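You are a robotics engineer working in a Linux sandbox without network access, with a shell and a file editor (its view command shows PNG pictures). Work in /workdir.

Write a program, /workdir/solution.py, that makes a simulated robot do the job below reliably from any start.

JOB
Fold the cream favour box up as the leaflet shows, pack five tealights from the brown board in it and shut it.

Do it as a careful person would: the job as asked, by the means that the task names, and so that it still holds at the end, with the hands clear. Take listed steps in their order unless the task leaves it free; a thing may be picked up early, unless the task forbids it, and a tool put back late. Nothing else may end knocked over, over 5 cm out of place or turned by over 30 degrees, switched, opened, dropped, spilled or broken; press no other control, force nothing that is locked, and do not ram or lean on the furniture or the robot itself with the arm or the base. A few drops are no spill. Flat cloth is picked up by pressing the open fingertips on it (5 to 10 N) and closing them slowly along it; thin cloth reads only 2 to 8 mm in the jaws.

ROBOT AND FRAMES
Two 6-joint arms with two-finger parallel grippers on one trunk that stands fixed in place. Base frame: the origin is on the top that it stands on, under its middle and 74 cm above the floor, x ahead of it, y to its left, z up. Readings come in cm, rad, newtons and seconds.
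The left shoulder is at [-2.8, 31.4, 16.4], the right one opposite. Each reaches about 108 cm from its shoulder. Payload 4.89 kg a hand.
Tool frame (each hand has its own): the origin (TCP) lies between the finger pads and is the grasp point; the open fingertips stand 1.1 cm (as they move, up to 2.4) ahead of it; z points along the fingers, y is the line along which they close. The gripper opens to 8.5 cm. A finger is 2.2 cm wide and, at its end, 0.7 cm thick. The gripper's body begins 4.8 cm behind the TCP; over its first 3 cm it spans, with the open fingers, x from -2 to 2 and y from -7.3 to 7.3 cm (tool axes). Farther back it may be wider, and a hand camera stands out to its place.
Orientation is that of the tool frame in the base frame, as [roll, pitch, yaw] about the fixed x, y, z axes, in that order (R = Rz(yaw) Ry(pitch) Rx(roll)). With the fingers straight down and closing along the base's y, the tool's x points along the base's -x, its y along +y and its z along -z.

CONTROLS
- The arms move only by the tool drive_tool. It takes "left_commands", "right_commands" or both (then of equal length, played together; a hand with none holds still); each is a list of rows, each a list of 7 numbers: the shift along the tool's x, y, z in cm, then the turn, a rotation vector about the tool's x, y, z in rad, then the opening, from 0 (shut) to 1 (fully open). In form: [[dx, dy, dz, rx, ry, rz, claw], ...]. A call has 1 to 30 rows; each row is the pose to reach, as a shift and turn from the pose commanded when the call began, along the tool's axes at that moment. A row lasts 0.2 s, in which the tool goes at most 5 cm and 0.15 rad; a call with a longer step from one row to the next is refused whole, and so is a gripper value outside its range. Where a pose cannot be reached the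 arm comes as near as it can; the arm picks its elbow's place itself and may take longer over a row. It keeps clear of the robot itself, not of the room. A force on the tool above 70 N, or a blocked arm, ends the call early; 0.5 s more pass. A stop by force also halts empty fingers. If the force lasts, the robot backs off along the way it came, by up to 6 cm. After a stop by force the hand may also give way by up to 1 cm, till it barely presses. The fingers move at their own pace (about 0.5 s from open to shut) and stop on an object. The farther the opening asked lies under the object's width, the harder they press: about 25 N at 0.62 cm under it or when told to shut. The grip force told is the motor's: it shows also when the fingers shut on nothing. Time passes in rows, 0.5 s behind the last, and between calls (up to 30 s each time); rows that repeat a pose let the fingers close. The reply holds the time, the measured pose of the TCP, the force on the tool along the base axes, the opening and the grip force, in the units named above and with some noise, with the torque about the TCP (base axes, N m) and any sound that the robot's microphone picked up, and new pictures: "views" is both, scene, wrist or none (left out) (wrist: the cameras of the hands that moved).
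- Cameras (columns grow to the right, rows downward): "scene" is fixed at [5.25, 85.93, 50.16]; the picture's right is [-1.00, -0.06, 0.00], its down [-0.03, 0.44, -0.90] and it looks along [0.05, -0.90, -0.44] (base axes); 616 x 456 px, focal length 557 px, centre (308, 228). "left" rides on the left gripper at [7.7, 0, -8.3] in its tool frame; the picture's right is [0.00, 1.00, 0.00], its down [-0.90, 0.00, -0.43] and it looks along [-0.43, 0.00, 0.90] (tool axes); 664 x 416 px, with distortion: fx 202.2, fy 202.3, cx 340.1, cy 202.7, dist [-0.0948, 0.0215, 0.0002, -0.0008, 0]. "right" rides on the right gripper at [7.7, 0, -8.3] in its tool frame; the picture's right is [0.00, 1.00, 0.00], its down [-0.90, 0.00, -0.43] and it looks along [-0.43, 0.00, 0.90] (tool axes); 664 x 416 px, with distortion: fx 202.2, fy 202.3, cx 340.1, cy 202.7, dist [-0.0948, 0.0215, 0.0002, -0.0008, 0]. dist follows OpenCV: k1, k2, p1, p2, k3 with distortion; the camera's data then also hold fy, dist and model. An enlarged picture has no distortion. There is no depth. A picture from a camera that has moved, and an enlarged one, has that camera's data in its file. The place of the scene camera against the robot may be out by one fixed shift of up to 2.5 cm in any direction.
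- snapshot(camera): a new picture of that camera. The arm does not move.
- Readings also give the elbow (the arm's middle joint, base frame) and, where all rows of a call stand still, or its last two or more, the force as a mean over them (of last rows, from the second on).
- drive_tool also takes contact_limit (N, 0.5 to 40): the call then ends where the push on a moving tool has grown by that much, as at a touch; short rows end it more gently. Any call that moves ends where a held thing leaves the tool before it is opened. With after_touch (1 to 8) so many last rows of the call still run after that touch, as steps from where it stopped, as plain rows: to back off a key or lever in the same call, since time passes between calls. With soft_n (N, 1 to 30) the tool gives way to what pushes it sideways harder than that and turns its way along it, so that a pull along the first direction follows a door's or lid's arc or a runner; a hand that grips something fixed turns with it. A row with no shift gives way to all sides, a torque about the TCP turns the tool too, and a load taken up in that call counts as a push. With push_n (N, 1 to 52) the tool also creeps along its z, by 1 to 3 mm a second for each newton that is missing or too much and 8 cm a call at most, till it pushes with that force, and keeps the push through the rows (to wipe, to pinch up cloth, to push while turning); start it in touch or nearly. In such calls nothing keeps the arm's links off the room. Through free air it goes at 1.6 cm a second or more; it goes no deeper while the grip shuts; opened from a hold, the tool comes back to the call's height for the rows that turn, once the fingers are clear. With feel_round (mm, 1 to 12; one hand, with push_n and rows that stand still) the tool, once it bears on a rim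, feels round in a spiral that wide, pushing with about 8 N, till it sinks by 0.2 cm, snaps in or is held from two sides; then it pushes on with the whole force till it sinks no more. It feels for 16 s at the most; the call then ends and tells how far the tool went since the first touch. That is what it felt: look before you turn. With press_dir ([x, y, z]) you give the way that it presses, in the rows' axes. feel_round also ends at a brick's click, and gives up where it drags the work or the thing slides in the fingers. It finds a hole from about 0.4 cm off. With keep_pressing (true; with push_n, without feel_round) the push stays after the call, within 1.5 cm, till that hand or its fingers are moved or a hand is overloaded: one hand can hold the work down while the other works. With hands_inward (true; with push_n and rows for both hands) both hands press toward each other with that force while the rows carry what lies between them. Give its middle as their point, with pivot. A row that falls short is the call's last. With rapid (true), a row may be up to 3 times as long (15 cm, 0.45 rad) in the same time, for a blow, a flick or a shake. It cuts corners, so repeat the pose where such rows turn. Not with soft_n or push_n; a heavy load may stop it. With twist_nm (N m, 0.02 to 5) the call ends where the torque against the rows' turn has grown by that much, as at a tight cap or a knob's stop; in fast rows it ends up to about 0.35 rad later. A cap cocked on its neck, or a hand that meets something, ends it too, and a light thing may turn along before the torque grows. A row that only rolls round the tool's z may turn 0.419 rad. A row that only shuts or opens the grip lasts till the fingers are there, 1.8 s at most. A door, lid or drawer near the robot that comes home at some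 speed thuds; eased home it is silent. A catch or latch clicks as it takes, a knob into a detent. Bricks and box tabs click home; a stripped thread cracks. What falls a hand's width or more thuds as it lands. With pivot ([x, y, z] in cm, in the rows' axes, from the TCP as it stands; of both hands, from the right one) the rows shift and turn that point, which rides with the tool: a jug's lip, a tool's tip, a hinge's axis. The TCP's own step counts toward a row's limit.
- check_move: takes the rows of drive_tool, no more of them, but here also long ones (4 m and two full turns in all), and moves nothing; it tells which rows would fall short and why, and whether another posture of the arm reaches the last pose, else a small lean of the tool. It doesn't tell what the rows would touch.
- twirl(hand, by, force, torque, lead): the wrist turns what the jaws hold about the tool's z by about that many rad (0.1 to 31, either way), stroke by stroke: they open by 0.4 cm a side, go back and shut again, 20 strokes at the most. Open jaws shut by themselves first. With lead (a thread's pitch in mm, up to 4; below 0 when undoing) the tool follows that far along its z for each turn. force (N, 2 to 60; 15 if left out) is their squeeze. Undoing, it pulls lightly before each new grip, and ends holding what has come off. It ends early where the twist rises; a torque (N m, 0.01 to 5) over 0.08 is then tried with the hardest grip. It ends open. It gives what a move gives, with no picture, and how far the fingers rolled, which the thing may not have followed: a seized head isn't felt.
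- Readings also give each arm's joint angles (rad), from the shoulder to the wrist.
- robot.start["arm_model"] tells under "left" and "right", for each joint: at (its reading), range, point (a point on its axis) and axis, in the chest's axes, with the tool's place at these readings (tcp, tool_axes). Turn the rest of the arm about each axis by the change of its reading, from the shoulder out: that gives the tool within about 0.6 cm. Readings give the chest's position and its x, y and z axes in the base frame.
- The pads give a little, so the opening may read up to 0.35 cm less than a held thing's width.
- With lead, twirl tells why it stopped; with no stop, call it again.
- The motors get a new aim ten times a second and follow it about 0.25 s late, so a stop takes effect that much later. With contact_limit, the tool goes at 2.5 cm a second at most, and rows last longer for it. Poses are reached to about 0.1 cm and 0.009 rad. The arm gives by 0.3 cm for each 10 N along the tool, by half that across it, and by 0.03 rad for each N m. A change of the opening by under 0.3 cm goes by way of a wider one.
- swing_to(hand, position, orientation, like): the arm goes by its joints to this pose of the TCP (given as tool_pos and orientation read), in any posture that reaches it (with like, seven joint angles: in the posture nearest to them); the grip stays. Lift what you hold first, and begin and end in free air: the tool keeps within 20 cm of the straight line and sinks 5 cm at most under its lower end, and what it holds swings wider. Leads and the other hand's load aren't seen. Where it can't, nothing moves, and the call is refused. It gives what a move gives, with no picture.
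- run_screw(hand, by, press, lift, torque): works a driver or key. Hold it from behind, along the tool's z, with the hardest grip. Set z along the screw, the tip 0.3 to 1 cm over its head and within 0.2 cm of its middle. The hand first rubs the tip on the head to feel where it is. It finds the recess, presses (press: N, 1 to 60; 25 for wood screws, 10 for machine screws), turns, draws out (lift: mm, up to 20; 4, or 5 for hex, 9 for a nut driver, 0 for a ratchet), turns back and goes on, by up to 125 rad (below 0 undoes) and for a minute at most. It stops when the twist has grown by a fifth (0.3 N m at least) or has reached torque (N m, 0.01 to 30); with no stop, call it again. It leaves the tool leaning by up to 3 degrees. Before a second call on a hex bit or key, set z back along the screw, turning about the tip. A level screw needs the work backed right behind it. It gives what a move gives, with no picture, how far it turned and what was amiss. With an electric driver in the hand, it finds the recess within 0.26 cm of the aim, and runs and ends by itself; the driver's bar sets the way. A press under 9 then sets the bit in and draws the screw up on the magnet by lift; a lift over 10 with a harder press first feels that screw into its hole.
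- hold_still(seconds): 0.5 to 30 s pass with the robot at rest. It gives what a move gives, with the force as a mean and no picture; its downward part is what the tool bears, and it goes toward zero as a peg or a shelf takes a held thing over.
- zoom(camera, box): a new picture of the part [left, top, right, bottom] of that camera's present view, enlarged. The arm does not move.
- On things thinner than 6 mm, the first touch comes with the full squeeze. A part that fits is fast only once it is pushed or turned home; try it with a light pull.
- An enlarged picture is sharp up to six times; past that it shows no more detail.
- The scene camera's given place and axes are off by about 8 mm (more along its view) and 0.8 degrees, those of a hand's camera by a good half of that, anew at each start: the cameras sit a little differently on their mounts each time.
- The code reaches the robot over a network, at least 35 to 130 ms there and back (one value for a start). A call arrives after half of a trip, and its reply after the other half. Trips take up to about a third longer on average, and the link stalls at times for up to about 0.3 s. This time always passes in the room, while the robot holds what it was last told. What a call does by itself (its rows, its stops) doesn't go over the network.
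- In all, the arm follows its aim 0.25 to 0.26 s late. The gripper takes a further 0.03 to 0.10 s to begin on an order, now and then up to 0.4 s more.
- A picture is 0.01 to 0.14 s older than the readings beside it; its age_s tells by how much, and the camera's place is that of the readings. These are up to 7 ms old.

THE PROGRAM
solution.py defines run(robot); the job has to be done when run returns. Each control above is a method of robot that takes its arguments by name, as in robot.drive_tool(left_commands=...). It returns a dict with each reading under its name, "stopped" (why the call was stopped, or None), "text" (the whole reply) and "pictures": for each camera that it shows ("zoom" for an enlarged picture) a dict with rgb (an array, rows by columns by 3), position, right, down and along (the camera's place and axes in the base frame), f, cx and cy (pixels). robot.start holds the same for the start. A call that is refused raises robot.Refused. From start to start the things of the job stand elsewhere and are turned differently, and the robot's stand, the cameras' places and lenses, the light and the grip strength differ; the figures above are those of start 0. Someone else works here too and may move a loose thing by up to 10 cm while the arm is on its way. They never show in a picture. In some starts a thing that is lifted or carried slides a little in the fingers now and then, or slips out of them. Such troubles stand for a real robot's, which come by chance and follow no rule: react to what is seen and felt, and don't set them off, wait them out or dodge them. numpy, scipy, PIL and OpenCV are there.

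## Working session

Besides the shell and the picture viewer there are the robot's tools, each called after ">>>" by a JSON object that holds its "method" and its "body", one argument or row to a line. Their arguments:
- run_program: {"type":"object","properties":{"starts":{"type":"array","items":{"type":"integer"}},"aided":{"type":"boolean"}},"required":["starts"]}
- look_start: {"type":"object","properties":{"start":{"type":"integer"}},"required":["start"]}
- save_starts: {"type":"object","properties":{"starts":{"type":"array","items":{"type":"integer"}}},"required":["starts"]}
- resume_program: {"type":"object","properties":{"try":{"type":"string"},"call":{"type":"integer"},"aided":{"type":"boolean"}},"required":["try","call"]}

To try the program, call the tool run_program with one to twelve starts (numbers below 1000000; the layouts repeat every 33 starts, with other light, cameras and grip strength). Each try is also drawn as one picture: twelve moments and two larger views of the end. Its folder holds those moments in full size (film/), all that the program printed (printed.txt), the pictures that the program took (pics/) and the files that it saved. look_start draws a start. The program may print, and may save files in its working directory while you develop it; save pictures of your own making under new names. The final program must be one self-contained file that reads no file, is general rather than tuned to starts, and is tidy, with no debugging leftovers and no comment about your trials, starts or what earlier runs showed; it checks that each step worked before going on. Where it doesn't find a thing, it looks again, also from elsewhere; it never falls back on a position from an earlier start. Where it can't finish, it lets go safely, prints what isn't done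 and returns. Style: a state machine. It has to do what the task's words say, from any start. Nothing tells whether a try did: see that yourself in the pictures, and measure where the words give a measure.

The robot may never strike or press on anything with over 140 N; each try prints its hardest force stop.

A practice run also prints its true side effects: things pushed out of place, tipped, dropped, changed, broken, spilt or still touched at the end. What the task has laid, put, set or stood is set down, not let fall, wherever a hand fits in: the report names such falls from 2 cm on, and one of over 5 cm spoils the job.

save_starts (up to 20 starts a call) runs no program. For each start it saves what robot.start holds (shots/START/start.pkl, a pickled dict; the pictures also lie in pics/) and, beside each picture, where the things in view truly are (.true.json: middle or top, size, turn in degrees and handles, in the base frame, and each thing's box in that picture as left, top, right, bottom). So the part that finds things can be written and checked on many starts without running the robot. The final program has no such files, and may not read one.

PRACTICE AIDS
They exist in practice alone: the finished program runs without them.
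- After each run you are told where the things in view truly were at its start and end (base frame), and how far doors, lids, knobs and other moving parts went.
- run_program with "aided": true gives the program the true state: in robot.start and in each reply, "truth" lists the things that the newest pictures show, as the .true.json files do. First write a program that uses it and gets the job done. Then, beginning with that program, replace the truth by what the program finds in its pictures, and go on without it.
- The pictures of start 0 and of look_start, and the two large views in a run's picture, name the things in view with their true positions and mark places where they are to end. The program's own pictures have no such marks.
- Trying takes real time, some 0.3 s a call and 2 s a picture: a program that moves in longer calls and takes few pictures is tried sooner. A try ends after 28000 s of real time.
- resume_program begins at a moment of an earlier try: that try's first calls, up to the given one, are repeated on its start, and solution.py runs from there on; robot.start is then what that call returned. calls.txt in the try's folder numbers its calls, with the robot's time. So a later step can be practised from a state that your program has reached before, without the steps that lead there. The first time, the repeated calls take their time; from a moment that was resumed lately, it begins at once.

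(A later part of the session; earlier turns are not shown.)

```bash
cd /workdir && cat src/a_geom.py src/b_rig.py
```

```text
"""Fold the favour box as its leaflet shows, pack five tealights in it and shut it.

Lengths are in cm and angles in degrees, except joint angles. For every fold one hand presses the
card down while the other bends a panel well past its final angle, since creases spring back.
"""
import re
from collections import Counter, namedtuple
from functools import reduce
from itertools import product

import cv2
import numpy as np
from scipy import ndimage, optimize
from scipy.spatial.transform import Rotation

X, Y, Z = np.eye(3)
FAR = -50 * Z[None]  # a point in nobody's way, so that no set of obstacles is empty
Pose = namedtuple('Pose', 'p R w')  # TCP position, tool axes, opening


class Trouble(Exception):
    """A step cannot go on as planned."""


# ---------------------------------------------------------------- geometry

def norm(v):
    return np.sqrt(dot(v, v))


def unit(v):
    v = np.asarray(v, float)
    return v / np.maximum(norm(v), 1e-9)[..., None]


def dot(a, b):
    return np.einsum('...i,...i', a, b)


def cross(a, b):
    return a[..., [1, 2, 0]] * b[..., [2, 0, 1]] - a[..., [2, 0, 1]] * b[..., [1, 2, 0]]


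def sind(a):
    return np.sin(np.radians(a))


def cosd(a):
    return np.cos(np.radians(a))


def rot(axis, angle):
    return cv2.Rodrigues(unit(axis) * np.radians(angle))[0]


def rot_z(angle):
    c, s = cosd(angle), sind(angle)
    o = 0 * c
    return np.stack([np.stack(row, -1) for row in ((c, -s, o), (s, c, o), (o, o, o + 1))], -2)


def turn_between(a, b):
    return Rotation.from_matrix(a.T @ b).as_rotvec()


def frame(z, y):
    """Tool axes with the fingers along z, closing as nearly along y as they can."""
    z = unit(z)
    y = unit(y - z * dot(y, z)[..., None])
    return np.stack([cross(y, z), y, z], -1)


def apply(R, p):
    return (R @ np.asarray(p, float)[..., None])[..., 0]


def vec(*parts):
    return np.stack(np.broadcast_arrays(*parts), -1).astype(float)


def chain(a, b, n):
    return [a + (b - a) * t for t in np.linspace(0, 1, n)]


def rect(x0, x1, y0, y1):
    return [(x0, y0), (x1, y0), (x1, y1), (x0, y1)]


def to_world(place, points):
    """Points (n, 3) of a thing that stands at place = (x, y, yaw), or at each of many places."""
    place = np.asarray(place, float)
    return points @ np.swapaxes(rot_z(place[..., 2]), -1, -2) + (place * [1, 1, 0])[..., None, :]


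def to_local(place, points):
    place = np.asarray(place, float)
    return (points - (place * [1, 1, 0])[..., None, :]) @ rot_z(place[..., 2])


def pose_at(place, pose):
    place = np.asarray(place, float)
    turn = rot_z(place[..., 2])
    return Pose(apply(turn, pose.p) + place * [1, 1, 0], turn @ pose.R, pose.w)


def shifted(pose, step):
    return pose._replace(p=pose.p + step)


def gaps(a, ra, b, rb):
    """Smallest distance between two sets of spheres; either may be a batch of sets."""
    a, b = a.astype('f'), b.astype('f')
    a = np.concatenate([a, dot(a, a)[..., None], np.ones_like(a[..., :1])], -1)
    b = np.concatenate([-2 * b, np.ones_like(b[..., :1]), dot(b, b)[..., None] + .003], -1)
    if b.ndim == 2 and np.isscalar(rb):
        return (np.sqrt((b @ a.reshape(-1, b.shape[1]).T).min(0)).reshape(a.shape[:-1]) - ra).min(-1) - rb
    d = a @ np.swapaxes(b, -1, -2).copy()
    d = np.sqrt(d, out=d).reshape(*d.shape[:-2], -1)
    d -= np.add.outer(ra + np.zeros(a.shape[-2]), rb + np.zeros(b.shape[-2])).astype('f').ravel()
    return d.min(-1)


def least(*values):
    return reduce(np.minimum, values)


def search(score, low, high, rng, sizes, enough=np.inf, hopeless=-np.inf):
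    """Evolutionary search in a box, in rounds of these sizes. score(candidates, floor) may skip what falls
    under floor. It gives up under a value that starts at hopeless and rises to just under zero."""
    low, high = np.array(low, float), np.array(high, float)
    best, values = np.zeros((0, len(low))), np.zeros(0)
    for i, size in enumerate(sizes):
        new = rng.uniform(low, high, (size, len(low)))
        if i:
            steps = rng.normal(size=new.shape) * (rng.random(new.shape) < .4) * .17 * .87 ** i
            new = np.clip(best[rng.integers(0, len(best), size)] + steps * (high - low), low, high)
        values = np.r_[values, score(new, values[-1] if i else -12)]
        order = np.argsort(-values)[:sizes[-1] // 10]
        best, values = np.r_[best, new][order], values[order]
        if values[0] > enough or values[0] < min(hopeless + 1.5 * i, -.3):
            break
    return values[0], best[0]


# ---------------------------------------------------------------- the robot's shape
# The left arm (side -1) mirrors the right one (side 1). An arm is a string of spheres:
# foot, shoulder, upper arm, elbow, forearm, wrist, gripper, camera and fingers.

FOOT = np.array([6, -42, 16.4])
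JOINT_LOW = np.array([-1.6, -1.5, .4, -1, .45, -2.95])
JOINT_HIGH = np.array([2.3, 1.8, 2.76, 4.6, 2.7, 2.95])
RADII = np.repeat([10.4, 8.3, 6.1, 8.2, 7, 5.2, 4.6, 6.4, 4.6, 5.8, 4.7, 3.8, 4.6, 4.1, 4.7, 2.7, 1.2, 1.5, 1.2],
                  [4, 4, 7, 5, 3, 1, 3, 4, 2, 1, 2, 1, 2, 3, 1, 1, 1, 6, 4])
UPPER, ELBOW, WRIST, HAND, FINGERS, TIPS = 8, 17, 29, 37, 45, 51
MAST = [((0, 10), (-17, 80), 3.15), ((-10, 10), (6, 10), 2.7), ((0, 3.9), (0, 4), 4.8), ((-17, 82), (-17, 83), 10)]  # rods in x, z
TIP_CORNERS = np.array([[x, y, 0] for x in (1.1, -1.1) for y in (.65, -.65)])
STIFFNESS = 30  # N per cm


def tip_length(width):
    """How far the fingertips stand ahead of the TCP at this opening."""
    return 2.4 - 5.715 * (.995 - np.sqrt(1 - ((np.asarray(width) / 2 - .577) / 5.715) ** 2))


def tip_at(point, R, width):
    return Pose(point - tip_length(width) * R[..., 2], R, width)


def inverse(side, pose):
    """Joint angles for a pose, and whether they are usable."""
    mirror = np.array([1, side, 1.])
    z, x = pose.R[..., 2] * mirror, pose.R[..., 0] * mirror
    centre = pose.p * mirror - 24.2 * z - FOOT
    radius = norm(centre[..., :2])
    q1 = np.arctan2(centre[..., 1], centre[..., 0]) - np.arcsin(np.minimum(13.4 / radius, 1))
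    q1 = (q1 + 2.2) % (2 * np.pi) - 2.2
    out = vec(np.cos(q1), np.sin(q1), 0)
    across = cross(Z, out)
    q5 = np.arccos(np.clip(dot(z, across), -1, 1))
    link = unit(cross(z, across))
    pitch = np.arctan2(-link[..., 2], dot(link, out))
    wrist = centre - 10 * link
    u, h = dot(wrist, out), wrist[..., 2]
    bend = (u * u + h * h - 42.5 ** 2 - 39.2 ** 2) / (2 * 42.5 * 39.2)
    q3 = np.arccos(np.clip(bend, -1, 1))
    q2 = np.arctan2(u, h) - np.arctan2(39.2 * np.sin(q3), 42.5 + 39.2 * np.cos(q3))
    q4 = (q2 + q3 - pitch + 1.335) % (2 * np.pi) - 1.335
    q6 = np.arctan2(dot(cross(x, link), z), -dot(link, x))
    q = vec(q1, q2, q3, q4, q5, q6)
    return q, (joint_room(q) > 0) & (radius > 14)


def joint_room(q):
    """How far the joints are from their limits and from singular postures, in rad."""
    q2, q23, pitch = q[..., 1], q[..., 1] + q[..., 2], q[..., 1] + q[..., 2] - q[..., 3]
    reach = 42.5 * np.sin(q2) + 39.2 * np.sin(q23) + 10 * np.cos(pitch)
    return np.minimum(np.minimum(q - JOINT_LOW, JOINT_HIGH - q).min(-1), (reach - 8) / 30)


def sphere_weights():
    """The spheres' middles as weights of the vectors that forward lists."""
    foot, up, n, upper, fore, link, x, y, z, wy, wz, ahead = np.eye(12)
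    shoulder, elbow = foot + 13.8 * n, foot + .7 * n + 42.5 * upper
    wrist1 = elbow + 39.2 * fore
    wrist2 = wrist1 + 12.7 * n
    wrist3 = wrist2 + 10 * link
    tcp = wrist3 + 24.2 * z
    tip = tcp + ahead
    return np.array(
        chain(foot - 10 * up, foot + 2 * up, 4) + chain(shoulder - 10 * n, shoulder + 2 * n, 4)
        + chain(shoulder + 4 * upper, shoulder + 40 * upper, 9) + chain(elbow + 2 * n, elbow + 14 * n, 3)
        + chain(elbow + fore, elbow + 36 * fore, 9) + chain(wrist1 - 2 * n, wrist1 + 12 * n, 4)
        + [wrist2 - 1.8 * n - 3 * link] + chain(wrist2 + 3 * link, wrist2 + 11 * link, 3)
        + chain(wrist3 - 2 * z, wrist3 + 15.5 * z, 5)
        + [tcp - x - 11 * z, tcp + 8.2 * x - 9.4 * z, tcp + 5.5 * x - 12 * z]
        + [point for s in (1, -1) for point in chain(tip + s * (wy / 2 + 1.8 * y) - 5.3 * z,
                                                     tcp + s * (4.9 * y + .08 * wy) - 6.6 * z - .28 * wz, 3)]
        + [tip + s * (wy / 2 + .3 * y) - h * z for s in (1, -1) for h in (1.2, 3)] + [tcp])


SPHERE_WEIGHTS = sphere_weights()


def forward(side, q, width=0.):
    """The tool's pose and the arm's spheres at these joint angles."""
    q1, q2, q3, q4, q5, q6 = (q[..., i, None] for i in range(6))
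    out = np.cos(q1) * X + np.sin(q1) * Y
    n = cross(Z, out)
    upper = np.sin(q2) * out + np.cos(q2) * Z
    fore = np.sin(q2 + q3) * out + np.cos(q2 + q3) * Z
    pitch = q2 + q3 - q4
    link = np.cos(pitch) * out - np.sin(pitch) * Z
    z = n * np.cos(q5) - (np.sin(pitch) * out + np.cos(pitch) * Z) * np.sin(q5)
    x = -link * np.cos(q6) - cross(z, link) * np.sin(q6)
    y, w = cross(z, x), np.asarray(width, float)[..., None]
    parts = np.broadcast_arrays(FOOT, Z, n, upper, fore, link, x, y, z, w * y, w * z, tip_length(w) * z)
    parts = np.stack(parts, -2) * [1, side, 1]
    points, x, z = SPHERE_WEIGHTS @ parts, parts[..., 6, :], parts[..., 8, :]
    return Pose(points[..., -1, :], np.stack([x, cross(z, x), z], -1), width), points[..., :-1, :]


def components(points):
    return np.ascontiguousarray(np.moveaxis(points, -1, 0), 'f')


def mast_gap(points, radii):
    x, y, z = components(points)
    distances = []
    for (x0, z0), (x1, z1), radius in MAST:
        dx, dz = x1 - x0, z1 - z0
        t = np.clip(((x - x0) * dx + (z - z0) * dz) / (dx * dx + dz * dz), 0, 1)
        distances.append(np.sqrt((x - x0 - t * dx) ** 2 + y * y + (z - z0 - t * dz) ** 2) - radius)
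    return (least(*distances) - radii).min(-1)


def shoulder_gap(spheres, card):
    return gaps(spheres[..., 6:11, :], RADII[6:11], card, 0) + .5


def arm_gap(a, b):
    return np.minimum(gaps(a[..., ELBOW:, :], RADII[ELBOW:], b, RADII),
                      gaps(a[..., :ELBOW, :], RADII[:ELBOW], b[..., ELBOW:, :], RADII[ELBOW:]))


# ---------------------------------------------------------------- the box's shape
# Box frame: origin in the middle of the base, y toward the lid. A state maps panels to fold angles.

CARD = .3
Panel = namedtuple('Panel', 'parent hinge out length outline')
PANELS = {
    'base': Panel(None, 0 * X, X, 0, rect(-8.66, 8.66, -6.69, 6.66)),
    'front wall': Panel('base', -6.69 * Y, -Y, 5.29, rect(-8.66, 8.66, -11.98, -6.69)),
    'wall top': Panel('front wall', -11.98 * Y, -Y, .68, rect(-8.3, 8.3, -12.66, -11.98)),
    'inner wall': Panel('wall top', -12.66 * Y, -Y, 5.24, rect(-8.05, 8.05, -17.9, -12.66)),
    'back wall': Panel('base', 6.66 * Y, Y, 5.28, rect(-8.66, 8.66, 6.66, 11.94)),
    'lid': Panel('back wall', 11.94 * Y, Y, 12.46, rect(-8.18, 8.18, 11.94, 24.25)),
    'flap': Panel('lid', 24.25 * Y, Y, 4.45, [(-7.75, 24.25), (7.75, 24.25), (6.5, 28.7), (-6.5, 28.7)]),
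}
for sx, hand in ((-1, 'left'), (1, 'right')):
    PANELS[hand + ' side'] = Panel('base', sx * 8.66 * X, sx * X, 5.26, rect(sx * 8.66, sx * 13.92, -6.31, 6.31))
    PANELS[hand + ' wing'] = Panel('lid', sx * 8.18 * X, sx * X, 4.45, [
        (sx * x, y) for x, y in ((8.18, 12.45), (9.9, 13.3), (11.4, 14.9), (12.65, 17.4), (12.65, 21.85), (8.18, 23.8))])
    for sy, end in ((-1, 'front'), (1, 'back')):
        PANELS[f'{hand} {end} ear'] = Panel(hand + ' side', sy * 6.31 * Y, sy * Y, 5.9, [
            (sx * x, sy * y) for x, y in ((9, 6.31), (13.7, 6.31), (13.7, 10.7), (12.2, 12.2), (9, 12.2))])
SIDES = ['left side', 'right side']
EARS = ['left front ear', 'right front ear', 'left back ear', 'right back ear']
FRONT = ['front wall', 'wall top', 'inner wall']
WINGS = ['left wing', 'right wing']
LID_FLAPS = WINGS + ['flap']
LATCHED = dict.fromkeys(FRONT + SIDES + EARS[:2], 90)
SHUT = dict.fromkeys(LID_FLAPS + EARS + ['back wall', 'lid'], 89)


def folded(name, points, state):
    """Where points of a panel of the flat blank come to lie."""
    points = np.array(points, float)
    while name != 'base':
        panel = PANELS[name]
        if state.get(name):
            hinge = panel.hinge + CARD / 2 * Z
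            points = hinge + (points - hinge) @ rot(cross(panel.out, Z), state[name]).T
        name = panel.parent
    return points


def standing_sides(state):
    return [name for name in SIDES if state.get(name, 0) > 50]


def front_angles(state):
    return state.get('front wall', 0), state.get('wall top', 0) + state.get('inner wall', 0)


def front_closed(state):
    wall, bend = front_angles(state)
    return wall > 78 and bend > 155


def lid_angle(state):
    """From the flat blank: 180 when shut."""
    return state.get('back wall', 0) + state.get('lid', 0)


def along(outline, step):
    corners = np.array(outline, float)
    return np.concatenate([np.linspace(a, b, int(norm(b - a) / step) + 1, endpoint=False)
                           for a, b in zip(corners, np.roll(corners, -1, 0))])


def thinned(points):
    return points[np.unique(np.round(points / 1.5), axis=0, return_index=True)[1]]


def box_points(state):
    return thinned(np.concatenate([folded(name, vec(*along(panel.outline, 2.2).T, CARD / 2), state)
                                   for name, panel in PANELS.items()]))


def raised(points, level=1.5):
    return np.r_[points[points[:, 2] > level], FAR]


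# ---------------------------------------------------------------- the room

BOARD = 8.5, 12, .9  # half width, half length, thickness
LEAFLET = 21, 9.65, 26.5  # half width, half depth, height
LIGHT_RADIUS, LIGHT_HEIGHT, WAX_LEVEL = 2.1, 2., 1.4
TABLE = np.array([35, 59.7])  # half depth, half width


class Room:
    """Where things were last seen, and how much room that leaves."""

    def __init__(self):
        self.box = self.board = self.leaflet = None  # places (x, y, yaw)
        self.state, self.worked = {}, set()  # the box's folds, and the panels touched since it was seen
        self.lights = np.zeros((0, 3))  # middles of the tealights outside the box
        self.table = None  # its middle (x, y)

    def table_gap(self, points):
        return TABLE[0] - 1 - abs(points[..., 0] - self.table[0])

    def card(self, places=None):
        """The box's raised points, where it stands or at each of some places."""
        if self.box is None:
            return FAR
        return to_world(self.box if places is None else places, raised(box_points(self.state)))

    def in_box(self, points):
        return (abs(to_local(self.box, points))[:, :2] < [8.3, 6.6]).all(1)

    def leaflet_gap(self, points, radii):
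        if self.leaflet is None:
            return (points[..., 2] - radii - LEAFLET[2]).min(-1)
        x, y, z = components(to_local(self.leaflet, points))
        slope = .551 * z - .834 * (y + LEAFLET[1]) - .5
        return (reduce(np.maximum, (abs(x) - LEAFLET[0], abs(y) - LEAFLET[1], z - LEAFLET[2], slope)) - radii).min(-1)

    def furniture_gap(self, points):
        """A wall stands behind the leaflet and a rack along the board's side of the table. On the other
        side, a cabinet stands along the half that is next to the wall."""
        if self.leaflet is None or self.board is None:
            return least(60 - points[..., 0], 34 + points[..., 0], 59 - abs(points[..., 1]))
        x = (points[..., 0] - self.table[0]) * np.sign(self.leaflet[0] - self.table[0])
        y = (points[..., 1] - self.table[1]) * np.sign(self.board[1])
        return least(TABLE[0] - x, TABLE[1] + 2.5 - y, np.maximum(TABLE[1] + 2.5 + y, least(-x, 80 + y)))

    def arm_gap(self, spheres):
        """Room round an arm: to itself, the mast, the table, the furniture and the leaflet."""
        def part(first, last=None):
            return spheres[..., first:last, :], RADII[first:last]
        moving, radii = part(UPPER, TIPS)
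        return least(gaps(*part(32), *part(0, 14)), gaps(*part(WRIST, 31), *part(0, 4)) + 2,
                     gaps(*part(42), *part(21, 27)) - 1, mast_gap(*part(UPPER)),
                     (np.minimum(moving[..., 2], self.furniture_gap(moving)) - radii).min(-1), self.leaflet_gap(*part(WRIST)))

    def light_gap(self, spheres, lights=None):
        lights = self.lights if lights is None else lights
        return gaps(spheres[..., HAND:, :], RADII[HAND:], np.r_[lights, FAR], 1.5)

    def board_gap(self, points):
        u, v, _ = components(to_local(self.board, points))
        u, v = abs(u) - BOARD[0], abs(v) - BOARD[1]
        return np.where(least(u, v) > 0, np.sqrt(u * u + v * v), np.maximum(u, v))

    def box_gap(self, places, points):
        """Room round the box's points at each of these places. Flat card slides under the robot."""
        world = to_world(places, points)
        x, y, z = components(world)
        board = np.maximum(self.board_gap(world), z - 3)
        feet = np.sqrt((x - 6) ** 2 + (abs(y) - 42) ** 2) - 10.8
        stand = least(np.where(z < 2, 9, feet), np.where(z < .8, 9, np.sqrt(x * x + y * y) - 5))
        high = points[:, 2] > 6.5
        return least(self.leaflet_gap(world, 0), least(board, stand).min(-1), mast_gap(world[:, high], 0) if high.any() else 9,
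                     gaps(world, 0, np.r_[self.lights, FAR], LIGHT_RADIUS))


# ---------------------------------------------------------------- moving

class Arm:
    def __init__(self, name, reply):
        self.name, self.side = name, 1 if name == 'right' else -1
        self.holding = False
        self.white, self.camera_error = None, np.zeros(6)
        self.read(reply)
        self.aim = self.pose

    def read(self, reply):
        def get(key):
            return np.array(reply[f'{self.name}_{key}'], float)
        axes = Rotation.from_euler('xyz', get('orientation')).as_matrix()
        self.pose = Pose(get('tool_pos'), axes, float(np.clip(get('gripper_width'), 0, 8.5)))
        self.force = get('ft_force')
        self.q = np.delete(get('joint angles'), 2)

    def spheres(self):
        return forward(self.side, self.q, self.pose.w)[1]


class Rig:
    """Both arms, moved along checked paths."""

    def __init__(self, robot, room):
        self.robot, self.room = robot, room
        self.arms = [Arm('left', robot.start), Arm('right', robot.start)]
        self.rng = np.random.default_rng(0)
        self.time, self.sounds = 0, ''

    def other(self, arm):
        return self.arms[arm is self.arms[0]]

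    def call(self, name, **arguments):
        try:
            reply = getattr(self.robot, name)(**arguments)
        except self.robot.Refused as why:
            raise Trouble(f'{name} was refused: {why}')
        DEV.called(name, reply)  #DEV
        self.time = reply.get('time', self.time)
        self.sounds += ''.join(re.findall(r'heard:.*', reply['text']))
        for arm in self.arms:
            if arm.name + '_tool_pos' in reply:
                arm.read(reply)
        return reply

    def play(self, paths, step=4., turn=.14, wait=0, **options):
        """Move the arms through poses. A hand that holds the card down keeps pressing meanwhile.
        Returns whether a contact limit ended the move."""
        count = len(next(iter(paths.values())))
        paths = {**{arm: [arm.aim] * count for arm in self.arms if arm.holding}, **paths}
        rows = {arm: [arm.aim] for arm in paths}
        for i in range(count):
            legs = {arm: (rows[arm][-1], path[i], turn_between(rows[arm][-1].R, path[i].R))
                    for arm, path in paths.items()}
            n = int(max(max(norm(b.p - a.p) / step, norm(r) / turn) for a, b, r in legs.values()) + .999) or 1
            for arm, (a, b, r) in legs.items():
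                rows[arm] += [Pose(a.p + (b.p - a.p) * t, a.R @ Rotation.from_rotvec(r * t).as_matrix(), b.w)
                              for t in np.arange(1, n + 1) / n]
        rows = {arm: poses[1:] + poses[-1:] * wait for arm, poses in rows.items()}
        while any(rows.values()):
            n = min(next((i for i, pose in enumerate(poses[:30]) if norm(turn_between(arm.aim.R, pose.R)) > 2.6),
                         min(30, len(poses))) for arm, poses in rows.items())
            commands = {arm.name + '_commands': [
                [*map(float, arm.aim.R.T @ (p - arm.aim.p)), *map(float, turn_between(arm.aim.R, R)), float(w / 8.5)]
                for p, R, w in poses[:n]] for arm, poses in rows.items()}
            reply = self.call('drive_tool', views='none', **commands, **options)
            stopped = reply['stopped'] or ('out of reach' in reply['text'] and 'a pose was out of reach')
            if not stopped:
                for arm in rows:
                    arm.aim, rows[arm] = rows[arm][n - 1], rows[arm][n:]
                continue
            DEV.log('   stop:', stopped[:400], '|', DEV.extra(reply), *[a.q for a in rows])  #DEV
            for arm in rows:
                arm.aim = arm.pose._replace(w=arm.aim.w)
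            if 'left the tool' in stopped:
                done = int(re.search(r'row (\d+)', stopped)[1]) - 1
                return self.play({arm: poses[done:] for arm, poses in rows.items()}, 4.9, .149, **options)
            if 'as much as was asked' in stopped:
                return True
            raise Trouble(stopped)
        return False

    def spheres_at(self, arm, poses):
        """The arm's spheres at these poses, and the room round each."""
        poses = Pose(*map(np.array, zip(*poses)))
        q, usable = inverse(arm.side, poses)
        spheres = forward(arm.side, q, poses.w)[1]
        return spheres, np.where(usable, self.room.arm_gap(spheres), -20)

    def path_gap(self, arm, poses, places=None):
        """The room round an arm along these poses, with the other arm parked at its best. If the box
        goes along, places tells where it is at each pose."""
        spheres, gap = self.spheres_at(arm, poses)
        q = inverse(arm.side, Pose(*map(np.array, zip(*poses))))[0]
        if gap.min() < 0 or abs(np.diff(q, axis=0)).max(initial=0) > 2:
            return min(gap.min(), -1)
        return min(gap.min(), shoulder_gap(spheres, self.room.card(places)).min(),
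                   self.parkings(self.other(arm), spheres[::3], places)[2].max() - 1)

    def parkings(self, arm, others, places=None):
        """Raised postures of an arm: joint angles, poses, and their gaps to these spheres of the other arm."""
        q = np.array([[q1, -.12, bend, bend - .12, np.pi / 2, np.clip(arm.q[5], -1.5, 1.5)]
                      for q1 in (1.7, 1.3, .9, .5, 0, -.4) for bend in (1.2, .7)])
        poses, spheres = forward(arm.side, q)
        free = np.minimum(self.room.arm_gap(spheres), shoulder_gap(spheres, self.room.card(places).reshape(-1, 3)))
        return q, poses, np.where(free > 1.5, arm_gap(others[:, None], spheres[None]).min(0), -20)

    def route(self, arm, goal, width, margin):
        """Joint angles along a free way to goal, by two random trees; None if there is none."""
        start, others, card = arm.q, self.other(arm).spheres(), self.room.card()

        def line(a, b):
            return np.linspace(a, b, int(abs(a - b).max() / .04) + 2)

        def clearance(q):
            spheres = forward(arm.side, q, width)[1]
            hand, radii = spheres[:, WRIST:], RADII[WRIST:]
            return least(self.room.arm_gap(spheres), arm_gap(spheres, others), (hand[..., 2] - radii).min(-1) - 6,
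                         gaps(hand, radii, card, 0), shoulder_gap(spheres, card) + 1)

        def free(q):
            need = least(margin, ends[0] - .3 + 4 * abs(q - start).max(1), ends[1] - .3 + 4 * abs(q - goal).max(1))
            return (clearance(q) > need) & (joint_room(q) > min(-.08, joint_room(start) - .03))

        def nearest(tree, q):
            return min(tree, key=lambda branch: abs(branch[-1] - q).sum())

        ends = clearance(np.array([start, goal]))
        if arm_gap(forward(arm.side, goal, width)[1], others) < .2:
            return None
        trees, way = [[[start]], [[goal]]], [start, goal]
        if not free(line(start, goal)).all():
            for i in range(600):
                growing, facing = trees[i % 2], trees[1 - i % 2]
                q = growing[self.rng.integers(len(growing))][-1] + self.rng.normal(size=6) * [.4, .3, .3, .3, .2, .4]
                branch = nearest(growing, q)
                leg = line(branch[-1], q)
                reached = np.cumprod(free(leg)).sum()
                if reached < 3:
                    continue
                growing.append(branch + [leg[reached - 1]])
                meeting = nearest(facing, leg[reached - 1])
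                if free(line(leg[reached - 1], meeting[-1])).all():
                    way = (growing[-1] + meeting[::-1])[::-1 if i % 2 else 1]
                    break
            else:
                return None
        legs, i = [], 0
        while i < len(way) - 1:
            j = next((j for j in range(len(way) - 1, i + 1, -1) if free(line(way[i], way[j])).all()), i + 1)
            legs.append(line(way[i], way[j]))
            i = j
        return np.concatenate(legs)

    def travel(self, arm, goal, depth=2):
        """Bring a hand through free air to a pose. The arms make way for each other up to depth times over."""
        q, usable = inverse(arm.side, goal)
        if not usable:
            raise Trouble('a pose is out of reach')
        for margin in (3, 1.5):
            way = self.route(arm, q, max(goal.w, arm.pose.w), margin)
            if way is not None:
                break
        else:
            if not depth or self.other(arm).holding:
                raise Trouble(f'no free way for the {arm.name} arm')
            self.park(self.other(arm), forward(arm.side, np.linspace(arm.q, q, 8))[1], depth - 1)
            return self.travel(arm, goal, 0)
        p, R, _ = forward(arm.side, way)[0]
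        rows = [0]
        for i in range(1, len(way) - 1):
            if norm(p[i + 1] - p[rows[-1]]) > 4.8 or norm(turn_between(R[rows[-1]], R[i + 1])) > .148:
                rows.append(i)
        self.play({arm: [Pose(p[i], R[i], goal.w) for i in rows[1:]] + [goal]}, 4.9, .149, wait=1)
        arm.aim = arm.pose._replace(w=goal.w)

    def draw_in(self):
        """Swing both arms in until they are over the table, short of the wall, and only then raise them."""
        for arm in self.arms:
            poses, spheres = forward(arm.side, arm.q + np.outer(np.arange(0, 1.8, .05), np.eye(6)[0]))
            inside = np.argmax((abs(spheres[:, ELBOW:, 1]) + RADII[ELBOW:]).max(1) < 56)
            points = np.clip(poses.p[:inside + 1], [-np.inf, -np.inf, 30], [max(arm.pose.p[0], 45), np.inf, np.inf])
            self.play({arm: [Pose(p, R, 0.) for p, R in zip(points, poses.R)]})
        self.play({arm: [shifted(arm.aim, (44 - arm.aim.p[2]) * Z)] for arm in self.arms})

    def withdraw(self, arm):
        """Loosen the fingers of a hand that is low down, and lift it: straight up, or else away from the other."""
        pressing, arm.holding = arm.holding, False
        if arm.pose.p[2] > 16:
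            return
        if not pressing and arm.pose.p[2] < 9:
            self.play({arm: [arm.aim._replace(w=min(arm.pose.w + 1.2, 8.5))]}, wait=3)
        away, rise = unit((arm.pose.p - self.other(arm).pose.p) * [1, 1, 0]), max(12 - arm.aim.p[2], 2)
        ways = [[shifted(arm.aim, t * rise * direction / direction[2]) for t in (.1, .3, .6, 1)]
                for direction in (Z, -arm.aim.R[:, 2], Z + .5 * away, Z + away)]

        def room_along(way):
            spheres, gap = self.spheres_at(arm, way)
            return min(gap.min(), arm_gap(spheres, self.other(arm).spheres()).min(), .8)
        self.play({arm: max(ways, key=room_along)}, 2.)

    def park(self, arm, others, depth=1, places=None):
        """Take an arm up out of the way of these spheres of the other arm."""
        q, poses, gap = self.parkings(arm, others, places)
        blocked = self.parkings(arm, self.other(arm).spheres()[None])[2] < 2
        effort = .3 * abs(q - arm.q).max(1) + abs(q[:, 0] - .6) + blocked * (2 if depth else 30)
        best = np.argmax(least(3 * gap - 6, gap, 7) - effort)
        self.travel(arm, Pose(poses.p[best], poses.R[best], 0.), depth)

    def make_way(self, arm, poses, places=None):
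        """Park the other arm if it stands near these poses, or near the box at these places."""
        spheres, idle = self.spheres_at(arm, poses)[0], self.other(arm)
        card = self.room.card(places).reshape(-1, 3)
        if arm_gap(spheres, idle.spheres()).min() < 5 or shoulder_gap(idle.spheres(), card) < 2:
            self.park(idle, spheres, places=places)
```

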